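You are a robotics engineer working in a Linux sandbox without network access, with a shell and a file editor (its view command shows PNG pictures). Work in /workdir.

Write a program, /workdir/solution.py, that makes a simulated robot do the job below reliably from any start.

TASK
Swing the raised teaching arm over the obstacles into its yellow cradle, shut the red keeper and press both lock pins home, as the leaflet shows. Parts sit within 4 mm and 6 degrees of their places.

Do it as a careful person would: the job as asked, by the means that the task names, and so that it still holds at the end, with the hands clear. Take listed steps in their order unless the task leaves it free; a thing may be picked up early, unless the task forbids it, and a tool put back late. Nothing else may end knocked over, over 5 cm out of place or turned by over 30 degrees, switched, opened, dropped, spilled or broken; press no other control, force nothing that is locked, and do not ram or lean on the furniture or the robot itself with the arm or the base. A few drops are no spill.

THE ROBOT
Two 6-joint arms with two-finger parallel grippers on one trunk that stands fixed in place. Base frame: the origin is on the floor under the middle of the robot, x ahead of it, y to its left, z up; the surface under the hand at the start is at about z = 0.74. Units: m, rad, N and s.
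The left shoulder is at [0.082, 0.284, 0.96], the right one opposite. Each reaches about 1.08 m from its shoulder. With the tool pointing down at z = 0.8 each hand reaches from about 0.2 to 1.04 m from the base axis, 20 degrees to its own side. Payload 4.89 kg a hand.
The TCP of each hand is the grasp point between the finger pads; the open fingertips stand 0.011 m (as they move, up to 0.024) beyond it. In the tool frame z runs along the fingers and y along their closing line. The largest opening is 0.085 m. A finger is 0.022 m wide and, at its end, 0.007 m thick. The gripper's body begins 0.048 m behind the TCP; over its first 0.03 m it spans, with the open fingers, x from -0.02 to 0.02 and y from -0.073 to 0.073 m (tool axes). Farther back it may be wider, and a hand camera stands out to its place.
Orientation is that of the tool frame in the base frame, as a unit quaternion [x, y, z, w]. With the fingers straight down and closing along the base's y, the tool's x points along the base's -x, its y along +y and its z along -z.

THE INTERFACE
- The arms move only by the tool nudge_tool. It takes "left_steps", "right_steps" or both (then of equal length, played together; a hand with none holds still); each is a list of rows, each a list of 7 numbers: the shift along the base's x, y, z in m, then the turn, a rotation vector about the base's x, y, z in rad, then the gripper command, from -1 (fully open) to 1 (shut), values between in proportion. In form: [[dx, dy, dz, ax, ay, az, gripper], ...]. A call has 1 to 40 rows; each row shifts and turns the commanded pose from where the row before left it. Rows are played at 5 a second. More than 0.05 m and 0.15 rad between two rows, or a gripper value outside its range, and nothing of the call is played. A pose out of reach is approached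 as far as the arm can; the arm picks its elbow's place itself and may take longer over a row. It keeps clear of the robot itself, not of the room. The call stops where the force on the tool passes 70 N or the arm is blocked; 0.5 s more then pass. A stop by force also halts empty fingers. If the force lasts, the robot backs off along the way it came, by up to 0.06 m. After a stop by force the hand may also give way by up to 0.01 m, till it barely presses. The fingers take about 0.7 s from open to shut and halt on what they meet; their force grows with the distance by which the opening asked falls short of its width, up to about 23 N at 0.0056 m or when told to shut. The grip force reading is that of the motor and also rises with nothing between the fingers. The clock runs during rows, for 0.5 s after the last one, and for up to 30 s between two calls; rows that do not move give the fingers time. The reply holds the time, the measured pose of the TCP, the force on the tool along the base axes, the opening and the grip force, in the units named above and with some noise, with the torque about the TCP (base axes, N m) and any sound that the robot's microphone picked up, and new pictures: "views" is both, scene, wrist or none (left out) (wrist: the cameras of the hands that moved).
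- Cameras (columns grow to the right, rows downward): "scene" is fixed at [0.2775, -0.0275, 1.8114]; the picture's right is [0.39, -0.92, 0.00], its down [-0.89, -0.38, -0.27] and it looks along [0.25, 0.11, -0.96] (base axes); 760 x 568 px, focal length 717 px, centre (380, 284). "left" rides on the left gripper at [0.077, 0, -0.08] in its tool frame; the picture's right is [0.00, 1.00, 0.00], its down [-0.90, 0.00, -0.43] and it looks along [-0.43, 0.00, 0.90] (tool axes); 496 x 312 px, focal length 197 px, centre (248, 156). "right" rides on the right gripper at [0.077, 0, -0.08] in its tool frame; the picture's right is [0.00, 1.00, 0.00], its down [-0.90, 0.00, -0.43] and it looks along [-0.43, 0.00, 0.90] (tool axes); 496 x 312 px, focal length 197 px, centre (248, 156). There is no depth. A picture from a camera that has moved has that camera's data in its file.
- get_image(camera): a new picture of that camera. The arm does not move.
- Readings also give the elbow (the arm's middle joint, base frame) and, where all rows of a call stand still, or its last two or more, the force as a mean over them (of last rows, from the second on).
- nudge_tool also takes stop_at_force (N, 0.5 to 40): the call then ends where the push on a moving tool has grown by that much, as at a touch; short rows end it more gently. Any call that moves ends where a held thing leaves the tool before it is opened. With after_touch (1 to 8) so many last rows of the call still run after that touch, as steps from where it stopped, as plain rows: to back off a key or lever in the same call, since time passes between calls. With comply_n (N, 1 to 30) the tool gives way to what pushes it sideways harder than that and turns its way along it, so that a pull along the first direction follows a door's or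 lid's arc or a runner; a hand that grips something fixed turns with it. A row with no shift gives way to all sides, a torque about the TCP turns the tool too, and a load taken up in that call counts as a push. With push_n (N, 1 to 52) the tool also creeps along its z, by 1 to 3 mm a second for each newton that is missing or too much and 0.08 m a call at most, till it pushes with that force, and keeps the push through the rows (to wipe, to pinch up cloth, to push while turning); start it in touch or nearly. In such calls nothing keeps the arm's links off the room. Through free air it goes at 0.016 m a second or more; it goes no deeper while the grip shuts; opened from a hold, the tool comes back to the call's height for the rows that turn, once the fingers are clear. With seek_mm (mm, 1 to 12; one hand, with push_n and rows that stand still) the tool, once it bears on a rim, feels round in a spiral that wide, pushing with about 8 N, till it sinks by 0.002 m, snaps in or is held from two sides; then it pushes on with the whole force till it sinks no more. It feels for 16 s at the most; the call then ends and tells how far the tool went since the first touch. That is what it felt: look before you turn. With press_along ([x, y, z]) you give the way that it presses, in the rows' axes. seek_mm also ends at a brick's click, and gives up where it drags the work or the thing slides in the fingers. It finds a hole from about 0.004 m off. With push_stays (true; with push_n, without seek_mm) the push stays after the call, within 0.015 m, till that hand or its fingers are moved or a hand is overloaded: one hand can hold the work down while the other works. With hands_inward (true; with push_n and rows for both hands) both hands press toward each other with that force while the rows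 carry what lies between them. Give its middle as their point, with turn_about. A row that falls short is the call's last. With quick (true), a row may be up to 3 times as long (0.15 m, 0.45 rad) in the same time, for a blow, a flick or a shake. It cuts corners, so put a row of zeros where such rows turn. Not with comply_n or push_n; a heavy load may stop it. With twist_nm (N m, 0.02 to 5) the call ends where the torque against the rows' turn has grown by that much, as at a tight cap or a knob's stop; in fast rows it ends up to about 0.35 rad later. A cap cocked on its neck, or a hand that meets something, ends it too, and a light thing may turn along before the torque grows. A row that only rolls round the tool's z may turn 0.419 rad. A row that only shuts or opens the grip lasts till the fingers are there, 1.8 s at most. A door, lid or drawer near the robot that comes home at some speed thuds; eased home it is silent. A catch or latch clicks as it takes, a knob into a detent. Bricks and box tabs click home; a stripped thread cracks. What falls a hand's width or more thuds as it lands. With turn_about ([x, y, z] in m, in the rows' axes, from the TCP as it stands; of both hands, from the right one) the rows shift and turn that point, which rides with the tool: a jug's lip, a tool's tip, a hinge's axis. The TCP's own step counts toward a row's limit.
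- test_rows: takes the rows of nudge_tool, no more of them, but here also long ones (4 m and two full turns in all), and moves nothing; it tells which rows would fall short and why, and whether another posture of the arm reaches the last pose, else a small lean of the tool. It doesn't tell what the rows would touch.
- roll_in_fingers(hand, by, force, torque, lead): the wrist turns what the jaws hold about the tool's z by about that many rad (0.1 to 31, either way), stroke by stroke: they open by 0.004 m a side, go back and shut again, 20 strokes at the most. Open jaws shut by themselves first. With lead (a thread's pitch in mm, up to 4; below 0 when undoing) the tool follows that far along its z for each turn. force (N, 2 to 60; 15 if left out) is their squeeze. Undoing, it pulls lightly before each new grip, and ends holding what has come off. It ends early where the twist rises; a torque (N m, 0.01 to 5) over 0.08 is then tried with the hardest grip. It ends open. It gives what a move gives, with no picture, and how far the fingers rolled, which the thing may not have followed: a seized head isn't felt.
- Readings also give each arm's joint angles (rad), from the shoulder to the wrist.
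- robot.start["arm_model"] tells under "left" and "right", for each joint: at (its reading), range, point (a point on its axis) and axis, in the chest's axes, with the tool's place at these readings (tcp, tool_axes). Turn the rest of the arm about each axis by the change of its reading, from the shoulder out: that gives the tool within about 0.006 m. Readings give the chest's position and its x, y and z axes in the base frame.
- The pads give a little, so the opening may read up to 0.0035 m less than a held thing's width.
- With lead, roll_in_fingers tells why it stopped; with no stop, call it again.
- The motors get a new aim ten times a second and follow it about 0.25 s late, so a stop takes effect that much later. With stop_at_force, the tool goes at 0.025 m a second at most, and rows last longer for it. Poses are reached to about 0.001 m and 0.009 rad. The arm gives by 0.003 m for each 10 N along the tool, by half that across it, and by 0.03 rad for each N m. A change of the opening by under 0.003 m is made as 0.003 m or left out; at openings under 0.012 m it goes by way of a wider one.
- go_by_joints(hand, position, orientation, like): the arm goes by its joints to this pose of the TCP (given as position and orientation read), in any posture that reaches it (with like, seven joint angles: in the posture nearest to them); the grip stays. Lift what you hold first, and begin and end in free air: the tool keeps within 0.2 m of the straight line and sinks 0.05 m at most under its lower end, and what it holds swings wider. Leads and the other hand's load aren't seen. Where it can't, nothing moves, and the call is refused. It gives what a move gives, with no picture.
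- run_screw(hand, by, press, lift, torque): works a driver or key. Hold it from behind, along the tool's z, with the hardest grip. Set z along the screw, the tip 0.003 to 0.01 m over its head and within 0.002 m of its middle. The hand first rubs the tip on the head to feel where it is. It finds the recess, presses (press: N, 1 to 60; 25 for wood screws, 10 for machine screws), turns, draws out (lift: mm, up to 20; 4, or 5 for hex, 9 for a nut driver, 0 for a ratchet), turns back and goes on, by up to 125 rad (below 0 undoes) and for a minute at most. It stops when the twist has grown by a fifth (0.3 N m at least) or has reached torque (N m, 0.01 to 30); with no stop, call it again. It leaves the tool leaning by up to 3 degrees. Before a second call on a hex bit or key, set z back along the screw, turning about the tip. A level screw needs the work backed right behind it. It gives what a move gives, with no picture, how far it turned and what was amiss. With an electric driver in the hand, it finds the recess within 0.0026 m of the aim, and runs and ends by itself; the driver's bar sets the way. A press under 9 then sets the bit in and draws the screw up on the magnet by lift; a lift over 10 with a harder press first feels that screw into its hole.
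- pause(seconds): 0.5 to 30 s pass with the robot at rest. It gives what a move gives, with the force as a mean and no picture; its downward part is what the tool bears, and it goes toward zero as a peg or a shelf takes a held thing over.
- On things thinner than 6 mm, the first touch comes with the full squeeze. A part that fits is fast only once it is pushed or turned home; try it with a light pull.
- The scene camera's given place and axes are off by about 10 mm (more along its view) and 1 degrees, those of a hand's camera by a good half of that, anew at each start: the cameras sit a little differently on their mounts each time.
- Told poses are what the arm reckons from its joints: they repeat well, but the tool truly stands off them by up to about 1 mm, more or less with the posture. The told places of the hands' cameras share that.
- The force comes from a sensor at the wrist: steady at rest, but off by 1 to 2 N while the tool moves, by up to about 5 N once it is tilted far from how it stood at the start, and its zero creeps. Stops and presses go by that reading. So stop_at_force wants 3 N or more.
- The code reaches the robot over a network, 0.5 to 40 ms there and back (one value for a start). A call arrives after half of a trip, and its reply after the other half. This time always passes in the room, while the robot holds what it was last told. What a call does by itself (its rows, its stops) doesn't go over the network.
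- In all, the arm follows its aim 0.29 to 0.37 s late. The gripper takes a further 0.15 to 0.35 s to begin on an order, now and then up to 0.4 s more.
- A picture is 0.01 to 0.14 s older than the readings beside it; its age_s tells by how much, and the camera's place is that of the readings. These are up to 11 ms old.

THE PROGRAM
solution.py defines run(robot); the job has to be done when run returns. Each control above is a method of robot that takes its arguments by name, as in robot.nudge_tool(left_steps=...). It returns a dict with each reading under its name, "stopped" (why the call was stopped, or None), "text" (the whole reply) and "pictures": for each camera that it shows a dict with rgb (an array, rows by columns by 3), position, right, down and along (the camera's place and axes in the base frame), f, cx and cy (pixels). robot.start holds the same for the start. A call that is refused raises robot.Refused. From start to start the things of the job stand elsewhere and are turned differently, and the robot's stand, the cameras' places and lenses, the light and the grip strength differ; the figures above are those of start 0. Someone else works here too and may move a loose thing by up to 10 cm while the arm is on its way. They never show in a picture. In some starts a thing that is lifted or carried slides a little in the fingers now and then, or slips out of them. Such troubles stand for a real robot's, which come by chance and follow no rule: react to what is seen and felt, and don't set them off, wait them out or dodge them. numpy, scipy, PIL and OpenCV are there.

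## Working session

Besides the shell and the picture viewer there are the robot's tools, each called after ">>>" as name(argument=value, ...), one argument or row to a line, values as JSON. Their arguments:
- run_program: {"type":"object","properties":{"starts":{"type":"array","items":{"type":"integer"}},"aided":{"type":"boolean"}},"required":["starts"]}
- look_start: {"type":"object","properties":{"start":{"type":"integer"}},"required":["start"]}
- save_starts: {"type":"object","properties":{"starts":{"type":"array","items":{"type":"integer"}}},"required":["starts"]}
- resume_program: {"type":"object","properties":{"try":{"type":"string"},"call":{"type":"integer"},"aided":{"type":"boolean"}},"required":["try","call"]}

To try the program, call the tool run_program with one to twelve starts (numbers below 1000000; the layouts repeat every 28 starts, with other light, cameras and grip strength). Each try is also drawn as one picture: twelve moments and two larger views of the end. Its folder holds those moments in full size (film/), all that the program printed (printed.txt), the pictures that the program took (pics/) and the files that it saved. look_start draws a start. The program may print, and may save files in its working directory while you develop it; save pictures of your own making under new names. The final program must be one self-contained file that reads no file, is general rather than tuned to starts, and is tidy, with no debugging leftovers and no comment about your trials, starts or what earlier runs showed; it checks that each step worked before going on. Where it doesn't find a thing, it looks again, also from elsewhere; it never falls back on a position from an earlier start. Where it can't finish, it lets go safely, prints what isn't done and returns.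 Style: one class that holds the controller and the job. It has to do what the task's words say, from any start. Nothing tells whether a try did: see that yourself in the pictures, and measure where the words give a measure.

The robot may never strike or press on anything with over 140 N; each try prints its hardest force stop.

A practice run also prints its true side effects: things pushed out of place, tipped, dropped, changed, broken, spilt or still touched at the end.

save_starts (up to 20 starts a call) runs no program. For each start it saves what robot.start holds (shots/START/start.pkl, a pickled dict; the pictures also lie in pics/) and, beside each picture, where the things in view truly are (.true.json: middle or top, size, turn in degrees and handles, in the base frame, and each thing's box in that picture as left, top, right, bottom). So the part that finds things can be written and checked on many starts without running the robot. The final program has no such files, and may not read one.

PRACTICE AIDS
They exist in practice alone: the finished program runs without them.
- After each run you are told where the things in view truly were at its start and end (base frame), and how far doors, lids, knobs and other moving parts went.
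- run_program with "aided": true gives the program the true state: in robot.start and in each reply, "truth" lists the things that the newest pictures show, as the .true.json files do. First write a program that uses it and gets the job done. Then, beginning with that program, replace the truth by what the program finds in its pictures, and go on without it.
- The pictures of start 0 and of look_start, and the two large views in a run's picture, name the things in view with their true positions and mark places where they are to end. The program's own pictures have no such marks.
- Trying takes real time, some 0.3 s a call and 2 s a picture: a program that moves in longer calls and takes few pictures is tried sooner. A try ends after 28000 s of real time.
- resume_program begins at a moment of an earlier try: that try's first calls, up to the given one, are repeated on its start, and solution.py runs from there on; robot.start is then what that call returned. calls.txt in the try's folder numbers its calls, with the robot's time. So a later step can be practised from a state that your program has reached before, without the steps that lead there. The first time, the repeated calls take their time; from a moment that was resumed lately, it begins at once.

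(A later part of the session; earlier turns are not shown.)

View /workdir/w/a.png

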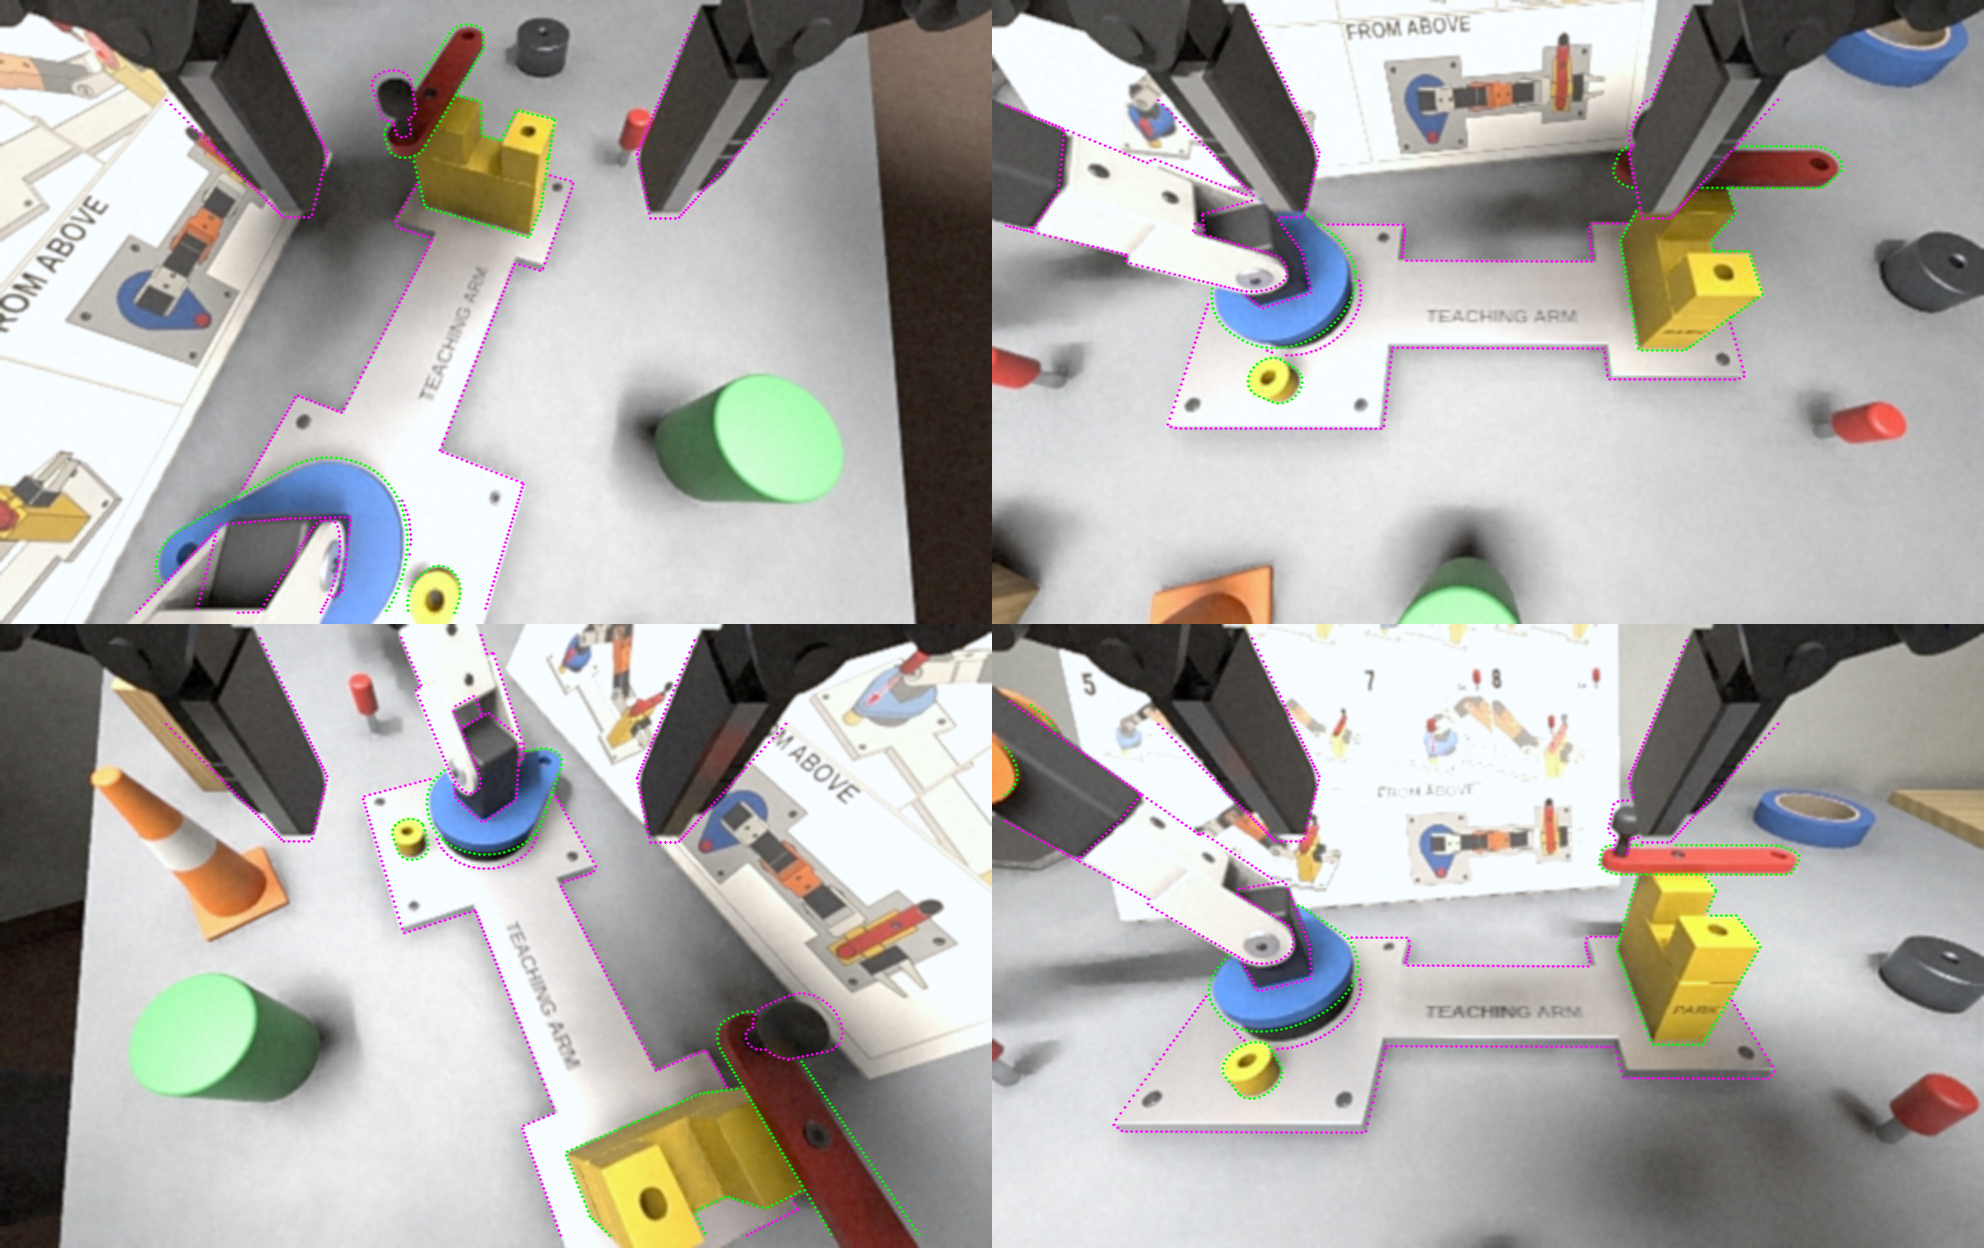

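```bash
cd /workdir && ls . src w runs && cat src/a_head.py
```

```text
.:
pics
runs
shots
solution.py
src
start0
w

runs:
003_start4
004_start13
005_start0
006_start0
007_start1
007_start12
007_start17
007_start20
007_start23
007_start26
007_start4
007_start7
008_start17
008_start4

src:
a_head.py
b_see.py

w:
a.png
b.png
ba.py
base.py
cal1.pkl
cal12.pkl
cal17.pkl
cal20.pkl
cal23.pkl
cal26.pkl
cal4.pkl
cal7.pkl
chk.py
crop.py
l
m0.png
m1.png
m2.png
m3.png
m4.png
mont.py
off.py
sum.py
sum.txt
sum2.py
sum3.py
t1.py
"""Park the teaching arm: swing it into its cradle, shut the keeper, press both pins home.

The fixture is described by convex solids. Fitting their outlines to the wrist pictures
gives its place, its joint angles and the true mounts of the cameras. The same solids
keep the hands off everything while grasps and paths are planned.

Poses are 4 x 4 matrices in the base frame. Lengths are in metres and angles in degrees,
except that the shapes of the solids are written in millimetres.
"""
from functools import lru_cache
from itertools import combinations, product
from types import SimpleNamespace

import cv2
import numpy as np
from numpy.linalg import inv, norm
from scipy.optimize import least_squares
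from scipy.spatial import ConvexHull
from scipy.spatial.distance import cdist
from scipy.spatial.transform import Rotation


# ---------------------------------------------------------------- geometry

def shift(x=0.0, y=0.0, z=0.0):
    pose = np.eye(4)
    pose[:3, 3] = x, y, z
    return pose


def turn(axis, degrees):
    """Rotation about the axis "x", "y" or "z"."""
    i, j = {"x": (1, 2), "y": (2, 0), "z": (0, 1)}[axis]
    cos, sin = np.cos(np.radians(degrees)), np.sin(np.radians(degrees))
    pose = np.eye(4)
    pose[i, i], pose[i, j], pose[j, i], pose[j, j] = cos, -sin, sin, cos
    return pose


def pose_of(position, axes):
    pose = shift(*position)
    pose[:3, :3] = axes[:3, :3]
    return pose


def displaced(pose, step):
    """The pose after a step: a shift and a rotation vector (rad), as in a row of nudge_tool."""
    return pose_of(pose[:3, 3] + step[:3], Rotation.from_rotvec(step[3:]).as_matrix() @ pose[:3, :3])


def step_between(start, goal):
    spin = Rotation.from_matrix(goal[:3, :3] @ start[:3, :3].T).as_rotvec()
    return np.r_[goal[:3, 3] - start[:3, 3], spin]


def place(pose, points):
    return np.asarray(points) @ pose[:3, :3].T + pose[:3, 3]


def unit(vectors):
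    return vectors / np.maximum(norm(vectors, axis=-1, keepdims=True), 1e-9)


def box(xs, ys, zs, bevel=0.0):
    corners = np.array(list(product(xs, ys, zs)), float)
    inward = np.sign(corners.mean(0) - corners) * bevel
    return np.vstack([corners + inward * (1 - axis) for axis in np.eye(3)])


def disc(x, y, radius, zs, sides=28):
    angles = np.linspace(0, 2 * np.pi, sides, endpoint=False)
    return np.array([(x + radius * np.cos(a), y + radius * np.sin(a), z) for a in angles for z in zs])


def solid(link, colour, *clouds):
    """The convex hull of some points (mm) in the frame of a link."""
    hull = ConvexHull(np.vstack(clouds) / 1000)
    points = hull.points[hull.vertices]
    centre = (points.min(0) + points.max(0)) / 2
    return SimpleNamespace(link=link, colour=colour, points=points, centre=centre,
                           radius=norm(points - centre, axis=1).max(),
                           planes=np.unique(hull.equations.round(6), axis=0))


def cheeks(link, colour, length):
    """The two side plates by which a link of the teaching arm hangs on its hinge."""
    return [solid(link, colour, disc(0, 0, 14, ys)[:, [0, 2, 1]], box((0, length), ys, (-12, 12)))
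            for ys in ((15.5, 19), (-19, -15.5))]


def skin(part, spacing):
    """Points spread over the edges and faces of a solid."""
    points = []
    for a, b, c in part.points[ConvexHull(part.points).simplices]:
        n = int(max(norm(b - a), norm(c - a), norm(c - b)) / spacing) + 1
        weights = np.array([(n - i - j, i, j) for i in range(n + 1) for j in range(n + 1 - i)]) / n
        points.append(weights @ [a, b, c])
    points = np.vstack(points)
    _, keep = np.unique((points / spacing).round(), axis=0, return_index=True)
    return np.vstack([part.points, points[keep]])


@lru_cache(maxsize=None)
def gripper_solids(gap_mm):
    """The hand in its tool frame: two fingers, two linkages, palm, body, camera and its stalk."""
    half = gap_mm / 2
    tip = np.sqrt(57.5 ** 2 - (half - 5.7) ** 2) - 33
    finger = [(half, tip), (half + 7, tip), (half + 13, tip - 38), (half, tip - 38)]
    linkage = [(half + 2, tip - 38), (half + 30, tip - 45), (63 + half / 4, -58 - half / 2),
               (63 + half / 4, -92), (8, -92)]
    fingers = [solid("tool", "dark", [(x, side * y, z) for x in (-width, width) for y, z in profile])
               for profile, width in ((finger, 11), (linkage, 19.5)) for side in (-1, 1)]
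    return fingers + [solid("tool", "dark", box((-20, 20), (-40, 40), (-78, -48))),
                      solid("tool", "dark", disc(0, 0, 42, (-150, -78), 12)),
                      solid("tool", "camera", box((60, 104), (-18, 18), (-114, -70))),
                      solid("tool", "camera", box((35, 80), (-8, 8), (-150, -105)))]


@lru_cache(maxsize=None)
def gripper_cloud(gap_mm):
    """Points on the hand, each with the margin that it should keep from other things."""
    clouds = []
    for index, part in enumerate(gripper_solids(gap_mm)):
        spacing, margin = ((0.005, 0.0), (0.009, 0.002), (0.013, 0.004))[min(index // 2, 2)]
        points = skin(part, spacing)
        clouds.append(np.c_[points, np.full(len(points), margin)])
    return np.vstack(clouds)


def pin_solids(link):
    """A lock pin. Its frame is in the middle of the head, with z away from the shank."""
    return [solid(link, "red", disc(0, 0, 9, (-11.5, 9.5)), disc(0, 0, 8.1, (-12.5, 11.6)),
                  disc(0, 0, 6, (12.5,))),
            solid(link, "steel", disc(0, 0, 4, (-33.5, -12.5), 16))]


def sample(image, pixels):
    """Interpolated values of an image at an array of (column, row); zero outside it."""
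    flat = pixels.reshape(-1, 2).astype(np.float32)
    grid = np.pad(flat, ((0, -len(flat) % 1024 or 1024), (0, 0))).reshape(-1, 1024, 2)
    values = cv2.remap(image, grid, None, cv2.INTER_LINEAR)
    return values.reshape(-1, *image.shape[2:])[:len(flat)].reshape(pixels.shape[:-1] + image.shape[2:])


# ---------------------------------------------------------------- the things of the job

# The plate's frame is on the table under the turntable's axis; the cradle lies along its -y.
FIXTURE = [
    solid("plate", "grey", box((-80, 60), (-60, 60), (0, 8))),
    solid("plate", "grey", box((-30, 30), (-195, -60), (0, 8))),
    solid("plate", "grey", box((-50, 62), (-275, -195), (0, 8))),
    solid("plate", "dark", disc(0, 0, 38, (8, 27))),
    solid("plate", "yellow", disc(-56, 0, 11, (8, 25))),
    solid("plate", "yellow", box((-34, 47), (-242.5, -213.5), (8, 59), 0.3)),
    solid("plate", "yellow", box((-34, -11), (-242.5, -213.5), (58, 83), 0.3)),
    solid("plate", "yellow", box((11, 47), (-242.5, -213.5), (58, 83), 0.3)),
    solid("turntable", "blue", disc(0, 0, 40, (27, 35), 48), disc(-56, 0, 12, (27, 35))),
    solid("turntable", "dark", box((-15, 15), (-14, 14), (35, 83))),
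    *cheeks("upper", "white", 45),
    solid("upper", "white", box((32, 71), (-15, 15), (-12, 12))),
    solid("upper", "dark", box((71, 122), (-15, 15), (-12, 12))),
    *cheeks("forearm", "orange", 45),
    solid("forearm", "orange", box((32, 71), (-15.5, 15.5), (-12, 12), 0.5)),
    solid("forearm", "dark", box((71, 122), (-15, 15), (-12, 12))),
    *cheeks("hand", "white", 45),
    solid("hand", "white", box((30, 46), (-15.5, 15.5), (-12, 12))),
    solid("hand", "yellow", box((45, 84), (-10, 10), (-11, 11), 1)),
    solid("hand", "dark", box((83, 101), (-20, 20), (-12, 12), 1)),
    *[solid("hand", "white", box((101,), (5 * s, 18 * s), (-9, 9)), box((136,), (8 * s, 12 * s), (-6, 6)))
      for s in (-1, 1)],
    solid("keeper", "red", disc(-58, 0, 10, (84, 92)), disc(33, 0, 10, (84, 92))),
    solid("keeper", "dark", disc(33, 0, 4, (92, 105), 12)),
    solid("keeper", "dark", disc(33, 0, 9, (105, 119), 16)),
]
FIXTURE_LINKS = ("plate", "turntable", "forearm", "hand", "keeper")
TURNTABLE, SHOULDER, ELBOW, WRIST, KEEPER = range(5)    # every joint is at 0 when parked
RAISED = (-160.0, 16.0, 28.0, -42.0, 90.0)              # the leaflet's first picture
HOLES = {"turntable": (-0.056, 0.0, 0.035), "keeper": (-0.022, -0.228, 0.092)}

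PIN_RADIUS = 0.009
PIN_TOP = 0.0125        # from the middle of the head
PIN_TIP = 0.0335
PIN_SHANK = 0.021

# The leaflet's frame is under the middle of its lower edge; it leans back along x.
LEAFLET_HALF_WIDTH, LEAFLET_LENGTH, LEAFLET_SLOPE = 0.21, 0.30, 62.0
LEAFLET = solid("leaflet", "white", box((-6, 198), (-216, 216), (0,)), box((138, 150), (-216, 216), (271,)))

# Things that stand about: colour, radius and height of the part that shows it, whole shape.
BYSTANDERS = {
    "cylinder": ("green", 0.026, 0.070, [disc(0, 0, 31, (0, 73), 16)]),
    "cone": ("orange", 0.022, 0.035, [disc(0, 0, 42, (0, 6), 16), disc(0, 0, 12, (108,), 16)]),
    "pillar": ("wood", 0.028, 0.085, [disc(0, 0, 37, (0, 88), 16)]),
    "tape": ("blue", 0.050, 0.025, [disc(0, 0, 56, (0, 26), 16)]),
    "holder": ("dark", 0.024, 0.027, [disc(0, 0, 26, (0, 27), 16)]),
    "other holder": ("dark", 0.024, 0.027, [disc(0, 0, 26, (0, 27), 16)]),
}

# Middle and half width of the hue, least saturation.
COLOURS = {"red": (0, 12, 0.42), "orange": (23, 12, 0.45), "wood": (36, 10, 0.28), "yellow": (51, 13, 0.42),
           "green": (130, 30, 0.28), "blue": (217, 20, 0.42)}

# ---------------------------------------------------------------- the robot

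SIDES = {"left": 1, "right": -1}
TABLE = 0.74
DOWN = turn("y", 180)   # fingers straight down, camera toward the robot
NOMINAL_MOUNT = pose_of((0.077, 0, -0.08), turn("y", -25.48) @ turn("z", 90))
FINGERTIP = 0.0244      # beyond the TCP, with the fingers nearly shut
OPEN = 0.085
```

```bash
cd /workdir && cat src/b_see.py
```

```text
class ParkTeachingArm:
    """Controller and job. One hand works at a time (self.hand) while the other waits aside."""

    def __init__(self, robot):
        self.robot = robot
        self.readings = robot.start
        self.hand = "left"
        self.aim = {hand: self.tool(hand) for hand in SIDES}
        self.gap = {hand: OPEN for hand in SIDES}
        self.mount = {hand: NOMINAL_MOUNT for hand in SIDES}
        self.plate = {}         # the fixture's pose as each arm reckons it
        self.joints = np.array(RAISED)
        self.things = {}        # name: pose and solids of everything but the fixture
        self.held = None        # pose of the held pin in the tool frame
        self.blocked = []       # grasps on the way to which the hand met something

    def tool(self, hand=None):
        hand = hand or self.hand
        axes = Rotation.from_quat(self.readings[hand + "_orientation"]).as_matrix()
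        return pose_of(self.readings[hand + "_position"], axes)

    # ------------------------------------------------------------ the model of the scene

    def frames(self, joints=None):
        angles = self.joints if joints is None else joints
        plate = self.plate[self.hand]
        turntable = plate @ turn("z", angles[TURNTABLE])
        upper = turntable @ shift(z=0.07) @ turn("z", -90) @ turn("y", -42 - angles[SHOULDER])
        forearm = upper @ shift(0.11) @ turn("y", 84 - angles[ELBOW])
        return {"plate": plate, "turntable": turntable, "upper": upper, "forearm": forearm,
                "hand": forearm @ shift(0.11) @ turn("y", -42 - angles[WRIST]),
                "keeper": plate @ shift(0.036, -0.228) @ turn("z", angles[KEEPER]),
                **{name: thing.pose for name, thing in self.things.items()}}

    def scene(self, joints=None, without=()):
        """All solids, each with the pose of its link."""
        frames = self.frames(joints)
        parts = FIXTURE + [part for thing in self.things.values() for part in thing.solids]
        return [(part, frames[part.link]) for part in parts if part.link not in without]

    def table(self):
        return self.plate[self.hand][2, 3]

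    def put_pin(self, name, pose):
        self.things[name] = SimpleNamespace(pose=pose, solids=pin_solids(name))

    def loose_pins(self):
        return [name for name in self.things if name.startswith("loose")]

    @staticmethod
    def first_hits(scene, origin, rays):
        """For each ray, the distance to the first solid on it and that solid's colour."""
        nearest = np.full(len(rays), np.inf)
        colours = np.full(len(rays), "", dtype=object)
        for part, frame in scene:
            start, along = (origin - frame[:3, 3]) @ frame[:3, :3], rays @ frame[:3, :3]
            to_centre = part.centre - start
            near = np.flatnonzero(to_centre @ to_centre - (along @ to_centre) ** 2 < part.radius ** 2)
            if len(near) == 0:
                continue
            slopes = along[near] @ part.planes[:, :3].T + 1e-12
            crossings = -(part.planes[:, :3] @ start + part.planes[:, 3]) / slopes
            enter = np.where(slopes < 0, crossings, -np.inf).max(1)
            leave = np.where(slopes > 0, crossings, np.inf).min(1)
            hit = (0 < enter) & (enter < leave) & (enter < nearest[near])
            nearest[near[hit]], colours[near[hit]] = enter[hit], part.colour
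        return nearest, colours

    def in_sight(self, scene, origin, points):
        offsets = np.atleast_2d(points) - origin
        return self.first_hits(scene, origin, unit(offsets))[0] > norm(offsets, axis=1)

    # ------------------------------------------------------------ pictures

    def look(self):
        """A picture from the working hand, at rest."""
        self.readings = self.robot.pause(seconds=0.5)
        return self.make_view(self.robot.get_image(camera=self.hand)["pictures"][self.hand], self.hand)

    def make_view(self, picture, hand):
        """A picture with its pose and, for each colour, a map of where that shows (0 to 1)."""
        rgb = cv2.GaussianBlur(np.asarray(picture["rgb"], np.float32) / 255, (0, 0), 0.6)
        _, saturation, value = cv2.split(cv2.cvtColor(rgb, cv2.COLOR_RGB2HSV))
        greys = rgb[(saturation < 0.33) & (value > 0.15) & (value < 0.9)]
        if len(greys) > 1000:
            rgb = rgb / np.median(greys / greys.mean(1, keepdims=True), axis=0)
        hue, saturation, value = cv2.split(cv2.cvtColor(rgb, cv2.COLOR_RGB2HSV))
        above_noise = np.clip((saturation * value - 0.025) / 0.025, 0, 1)
        shows = {name: np.clip((width - abs((hue - middle + 180) % 360 - 180)) / 4 + 0.5, 0, 1)
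                 * np.clip((saturation - least) / 0.16 + 0.5, 0, 1) * above_noise
                 for name, (middle, width, least) in COLOURS.items()}
        around = cv2.morphologyEx(value, cv2.MORPH_CLOSE, np.ones((61, 61), np.uint8))
        shows["dark"] = np.clip((0.8 - value / (around + 0.01)) / 0.25, 0, 1) * (saturation < 0.4)
        axes = Rotation.from_matrix(np.array([picture[k] for k in ("right", "down", "along")]).T).as_matrix()
        tool = pose_of(self.readings[hand + "_position"], axes @ NOMINAL_MOUNT[:3, :3].T)
        fingers = gripper_solids(round(1000 * self.readings[hand + "_finger_gap"]))
        return SimpleNamespace(hand=hand, tool=tool, rgb=rgb, shows=shows, light=np.log(rgb.mean(2) + 0.02),
                               focal=picture["f"], middle=np.array([picture["cx"], picture["cy"]]) - 0.5,
                               gripper=[(part, tool) for part in fingers if part.colour != "camera"])

    def camera(self, view):
        return view.tool @ self.mount[view.hand]

    def project(self, view, points):
        camera = self.camera(view)
        local = (points - camera[:3, 3]) @ camera[:3, :3]
        pixels = view.middle + view.focal * local[..., :2] / np.maximum(local[..., 2:], 0.005)
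        return np.clip(pixels, -9000, 9000)

    def rays(self, view, pixels):
        local = np.c_[(pixels - view.middle) / view.focal, np.ones(len(pixels))]
        return unit(local) @ self.camera(view)[:3, :3].T

    def uncovered(self, view, scene, border=2):
        """A map of the pixels that none of these solids covers."""
        mask = np.ones(view.light.shape, np.uint8)
        for part, frame in scene:
            pixels = self.project(view, place(frame, part.points))
            cv2.fillConvexPoly(mask, cv2.convexHull(pixels.round().astype(np.int32)), 0)
        return cv2.erode(mask, np.ones((2 * border + 1,) * 2, np.uint8)).astype(np.float32)

    # ------------------------------------------------------------ fitting the model to pictures

    def outline(self, view, part, frame, scene):
        """Points of a solid's outline that should show against another colour, with their normals."""
        camera = self.camera(view)
        corners = place(frame, part.points)
        if ((corners - camera[:3, 3]) @ camera[:3, 2]).min() < 0.02:
            return np.empty((0, 3)), np.empty((0, 2))
        pixels = self.project(view, corners)
        ring = ConvexHull(pixels).vertices
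        sides = pixels[np.roll(ring, -1)] - pixels[ring]
        run = np.r_[0, np.cumsum(norm(sides, axis=1))]
        stations = np.arange(0.5, run[-1], 2.5)
        side = np.searchsorted(run, stations) - 1
        share = ((stations - run[side]) / (run[side + 1] - run[side]))[:, None]
        points = (1 - share) * part.points[ring][side] + share * part.points[np.roll(ring, -1)][side]
        normals = unit(sides[side, ::-1] * (1, -1))
        pixels = self.project(view, place(frame, points))
        distance = norm(place(frame, points) - camera[:3, 3], axis=1)
        probes = np.vstack([pixels + offset * normals for offset in (-1.5, 0.7, 2.5)])
        depth, colour = (a.reshape(3, -1) for a in self.first_hits(scene, camera[:3, 3], self.rays(view, probes)))
        shown = ((colour[0] == part.colour) & (colour[1:] != part.colour).all(0)
                 & (depth[1:] > distance - 0.004).all(0) & (abs(pixels - view.middle) < view.middle - 5).all(1))
        return points[shown], normals[shown]

    @staticmethod
    def find_edges(view, colour, pixels, normals, reach):
        """Where, along each normal and within reach, the colour ends, and whether it does."""
        offsets = np.arange(-reach - 4, reach + 4.1, 0.5)
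        probes = pixels[:, None] + offsets[:, None] * normals[:, None]
        probes = np.clip(probes, 0, np.array(view.light.shape[::-1]) - 1)
        kernel = np.array([[1, 1, 1, 1, 0, -1, -1, -1, -1]], np.float32) / 4
        drop = cv2.filter2D(sample(view.shows[colour], probes), -1, kernel) * (abs(offsets) <= reach)
        best = (drop - 0.2 * abs(offsets) / reach).argmax(1)
        slope = norm(np.gradient(sample(view.rgb, probes), axis=1), axis=2)
        peak = (slope * (abs(offsets - offsets[best][:, None]) <= 1.5)).argmax(1)
        weights = slope ** 3 * (abs(offsets - offsets[peak][:, None]) <= 1.5) + 1e-15
        edge = weights @ offsets / weights.sum(1)
        return pixels + edge[:, None] * normals, drop[np.arange(len(best)), best] > 0.45

    def fit(self, views, links, update, spread, reaches=(6, 3, 2)):
        """Adjust the model till the outlines of the links lie on the edges in the pictures.

        update(change) writes a change of the parameters into the model; spread is the change to
        be expected of each. Returns the share of the outline that lies on an edge in the end.
        """
        spread = np.array(spread, float)
        scaled = np.zeros(len(spread))

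        def misfits(x, matches):
            update(x * spread)
            frames = self.frames()
            return np.concatenate([np.empty(0)] + [
                ((self.project(view, place(frames[link], points)) - edges) * normals).sum(1)
                for view, link, points, edges, normals in matches])

        def cost(x, matches, soft):
            misfit = misfits(x, matches)
            return np.r_[np.sign(misfit) * soft * np.sqrt(np.log1p((misfit / soft) ** 2)), x]

        for reach in reaches:
            update(scaled * spread)
            scene, matches, expected = self.scene(), [], 0
            for view, (part, frame) in product(views, scene):
                if part.link in links and part.colour in COLOURS:
                    points, normals = self.outline(view, part, frame, scene + view.gripper)
                    if len(points):
                        pixels = self.project(view, place(frame, points))
                        edges, found = self.find_edges(view, part.colour, pixels, normals, reach)
                        matches.append((view, part.link, points[found], edges[found], normals[found]))
                        expected += len(points)
            scaled = least_squares(cost, scaled, args=(matches, reach / 3), method="lm", ftol=1e-4).x
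        return (abs(misfits(scaled, matches)) < 1.2).sum() / max(expected, 12)

    def fit_fixture(self, views, place_by=0.0, yaw_by=0.0, joints_by=0.0, mount_by=0.0,
                    links=FIXTURE_LINKS, reaches=(6, 3, 2)):
        """Fit the fixture's place, yaw and joints and the camera's mount, each by about so much."""
        plate, joints, mount = self.plate[self.hand], self.joints, self.mount[self.hand]

        def update(change):
            self.plate[self.hand] = shift(*change[:3]) @ plate @ turn("z", change[3])
            self.joints = joints + change[4:9]
            self.mount[self.hand] = displaced(mount, change[9:])

        spread = np.r_[place_by, place_by, min(place_by, 0.0002), yaw_by, np.broadcast_to(joints_by, 5),
                       [mount_by] * 3, [2 * mount_by] * 3]
        return self.fit(views, links, update, spread, reaches)

    # ------------------------------------------------------------ finding things

    def votes(self, views, colour, points):
        """In how many of the views each point shows the colour."""
        return sum(sample(view.shows[colour], self.project(view, points)) for view in views)

    def spot_fixture(self, views):
        """Roughly place the fixture: a blue disc with the yellow cradle and the keeper at their distance."""
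        grid = np.array(list(product(np.arange(0.25, 1.1, 0.008), np.arange(-0.8, 0.8, 0.008), [TABLE])))
        blue = self.votes(views, "blue", grid[:, None] + disc(0, 0, 28, (33,), 10) / 1000).mean(1)
        likely = np.argsort(-blue)[:250]
        yaws = [turn("z", yaw) for yaw in range(0, 360, 2)]
        marks = {"yellow": box((-22, 0, 25), (-234, -222), (30, 55)), "red": box((36,), (-228,), (88,))}
        score = blue[likely, None]
        for colour, points in marks.items():
            turned = np.array([place(yaw, np.unique(points, axis=0) / 1000) for yaw in yaws])
            seen = self.votes(views, colour, grid[likely, None, None] + turned).mean(2)
            score = score * (seen if colour == "yellow" else 1 + seen)
        where, which = np.unravel_index(score.argmax(), score.shape)
        if score[where, which] < 0.15:
            return False
        self.plate = {hand: shift(*grid[likely[where]]) @ yaws[which] for hand in SIDES}
        self.spot_joint(views, TURNTABLE, range(-180, 20, 2))
        self.spot_joint(views, KEEPER, range(0, 100, 3))
        return True

    def spot_joint(self, views, joint, angles):
        """Set a joint to the angle at which the coloured links cover most of their colour."""
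        def cover(angle):
            self.joints[joint] = angle
            return sum(self.votes(views, part.colour, place(frame, (part.points + part.centre) / 2)).mean()
                       for part, frame in self.scene() if part.link in FIXTURE_LINKS and part.colour in COLOURS)

        scores = np.array([cover(angle) for angle in angles])
        self.joints[joint] = np.median(np.array(angles)[scores >= scores.max() - 0.1 * np.ptp(scores)])

    def spot_leaflet(self, views):
        """Find the leaflet as a bright leaning rectangle, from coarse to fine."""
        plate = self.plate[self.hand]
        across, up = np.linspace(-0.95, 0.95, 12) * LEAFLET_HALF_WIDTH, np.linspace(0.05, 0.9, 7) * LEAFLET_LENGTH
        rim = np.array([(0, y, 0, -1, 0, 0) for y in across] + [(LEAFLET_LENGTH, y, 0, 1, 0, 0) for y in across[::3]]
                       + [(x, side * LEAFLET_HALF_WIDTH, 0, 0, side, 0) for x in up for side in (-1, 1)])
        free = [self.uncovered(view, self.scene(without=self.things) + view.gripper) for view in views]
        best, spans = np.array([0.2, -0.05, 0.0]), np.array([0.2, 0.5, 48.0])
        for pace, yaw_pace in ((0.02, 6), (0.008, 2), (0.003, 0.7)):
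            xs, ys, yaws = (middle + np.arange(-span, span * 1.001, step)
                            for middle, span, step in zip(best, spans, (pace, pace, yaw_pace)))
            feet = np.array(list(product(xs, ys, [0.0])))
            scores = np.zeros((len(yaws), len(feet)))
            for row, yaw in zip(scores, yaws):
                board = turn("z", yaw) @ turn("y", -LEAFLET_SLOPE)
                pairs = np.array([place(board, rim[:, :3] + s * (0.6 * pace + 0.002) * rim[:, 3:]) for s in (-1, 1)])
                points = place(plate, feet[:, None, None] + pairs)
                for view, mask in zip(views, free):
                    pixels = self.project(view, points)
                    contrast = -np.diff(sample(view.light, pixels), axis=1)[:, 0]
                    row += (np.clip(contrast, -0.4, 0.4) * (sample(mask, pixels).min(1) > 0.99)).sum(1)
            which, where = np.unravel_index(scores.argmax(), scores.shape)
            best, spans = np.r_[feet[where, :2], yaws[which]], 2 * np.array([pace, pace, yaw_pace])
        if scores.max() > 5:
            pose = plate @ shift(*best[:2]) @ turn("z", best[2])
            self.things["leaflet"] = SimpleNamespace(pose=pose, solids=[LEAFLET])
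        return scores.max() > 5

    def spot_bystanders(self, views):
        """Find the obstacles, the holders and the tape as upright patches of their colour and size."""
        plate = self.plate[self.hand]
        grid = place(plate, list(product(np.arange(-0.33, 0.42, 0.007), np.arange(-0.65, 0.55, 0.007), [0.0])))
        in_front = self.scene(without=[name for name in self.things if name != "leaflet"])
        free = [self.uncovered(view, in_front + view.gripper) for view in views]
        vacant = np.ones(len(grid), bool)
        for name, (colour, radius, height, shape) in BYSTANDERS.items():
            inner = np.vstack([disc(0, 0, 0.8 * radius, (height,), 6), [(0, 0, 0.5 * height), (0, 0, 0)]])
            score, count = np.zeros(len(grid)), np.full(len(grid), 1.0)
            for view, mask in zip(views, free):
                away = unit((grid - self.camera(view)[:3, 3]) * (1, 1, 0)) * 1.4 * radius
                aside = np.cross(away, (0, 0, 1))
                outer = np.stack([aside + (0, 0, height), (0, 0, height) - aside, away + (0, 0, height), -away], 1)
                inside = self.project(view, grid[:, None] + inner)
                outside = sample(view.shows[colour], self.project(view, grid[:, None] + outer))
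                weight = sample(mask, inside).min(1)
                score += weight * sample(view.shows[colour], inside).mean(1) * (1 - outside.mean(1))
                count += weight
            score *= vacant / count
            self.debug = getattr(self, "debug", {}); self.debug[name] = score.max()
            if score.max() > 0.35:
                peak = norm(grid - grid[score.argmax()], axis=1) < radius
                foot = np.average(grid[peak], axis=0, weights=np.maximum(score[peak] - 0.75 * score.max(), 0))
                self.things[name] = SimpleNamespace(pose=shift(*foot), solids=[solid(name, colour, *shape)])
                vacant &= norm(grid - foot, axis=1) > radius + 0.025

    def red_rays(self, view):
        """Rays to the red patches that have the size of a pin's head and belong to nothing else."""
        reddish = [(part, frame) for part, frame in self.scene(without=self.loose_pins())
                   if part.colour in ("red", "orange")]
        mask = (view.shows["red"] * self.uncovered(view, reddish) > 0.5).astype(np.uint8)
        mask = cv2.morphologyEx(mask, cv2.MORPH_CLOSE, np.ones((3, 3), np.uint8))
        mask = cv2.morphologyEx(mask, cv2.MORPH_OPEN, np.ones((3, 3), np.uint8))
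        _, _, stats, middles = cv2.connectedComponentsWithStats(mask)
        camera, rays = self.camera(view), self.rays(view, middles[1:])
        distance = (camera[2, 3] - self.table() - 0.02) / np.maximum(-rays[:, 2], 0.01)
        area = stats[1:, cv2.CC_STAT_AREA] * (distance / view.focal) ** 2 * (rays @ camera[:3, 2]) ** 3
        return rays[(area > 70e-6) & (area < 1100e-6) & (distance < 0.8)]

    def spot_pin_heads(self, views):
        """Places where the rays to red patches meet, the best attested first."""
        scene = self.scene(without=self.loose_pins() + list(BYSTANDERS))
        sights = [(index, self.camera(view)[:3, 3], ray)
                  for index, view in enumerate(views) for ray in self.red_rays(view)]
        if not sights:
            return []
        owners, origins, rays = (np.array(column) for column in zip(*sights))
        across = np.eye(3) - rays[:, :, None] * rays[:, None]

        def meeting(chosen):
            level = np.diag([0, 0, 1e-3])
            return np.linalg.solve(across[chosen].sum(0) + level, np.einsum("nij,nj->i", across[chosen], origins[chosen])
                                   + level @ (0, 0, self.table() + PIN_TIP))

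        def passing(point):
            return norm(np.einsum("nij,nj->ni", across, point - origins), axis=1) < 0.008

        groups = [[i] for i in range(len(rays))] + [[i, j] for i, j in combinations(range(len(rays)), 2)
                                                    if owners[i] != owners[j]]
        groups = {tuple(np.flatnonzero(near)) for group in groups if (near := passing(meeting(group)))[group].all()}
        points = {group: meeting(list(group)) for group in groups}
        points = {group: point for group, point in points.items() if -0.002 < point[2] - self.table() < 0.12}
        if not points:
            return []
        spots = np.array(list(points.values()))
        score = np.zeros(len(spots))
        for index, view in enumerate(views):
            pixels = self.project(view, spots)
            due = self.in_sight(scene + view.gripper, self.camera(view)[:3, 3], spots)
            due &= (abs(pixels - view.middle) < view.middle).all(1)
            seen = np.array([index in owners[list(group)] for group in points])
            score += due * np.where(seen, 1.0, -0.5 * (sample(view.shows["red"], pixels) < 0.3))
        heads, used = [], set()
        for index in np.argsort(-score):
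            group = list(points)[index]
            if score[index] > 0.4 and used.isdisjoint(group) and all(norm(spots[index] - h) > 0.017 for h in heads):
                heads.append(spots[index])
                used.update(group)
                self.debug[len(heads)] = score[index]
        return heads
```

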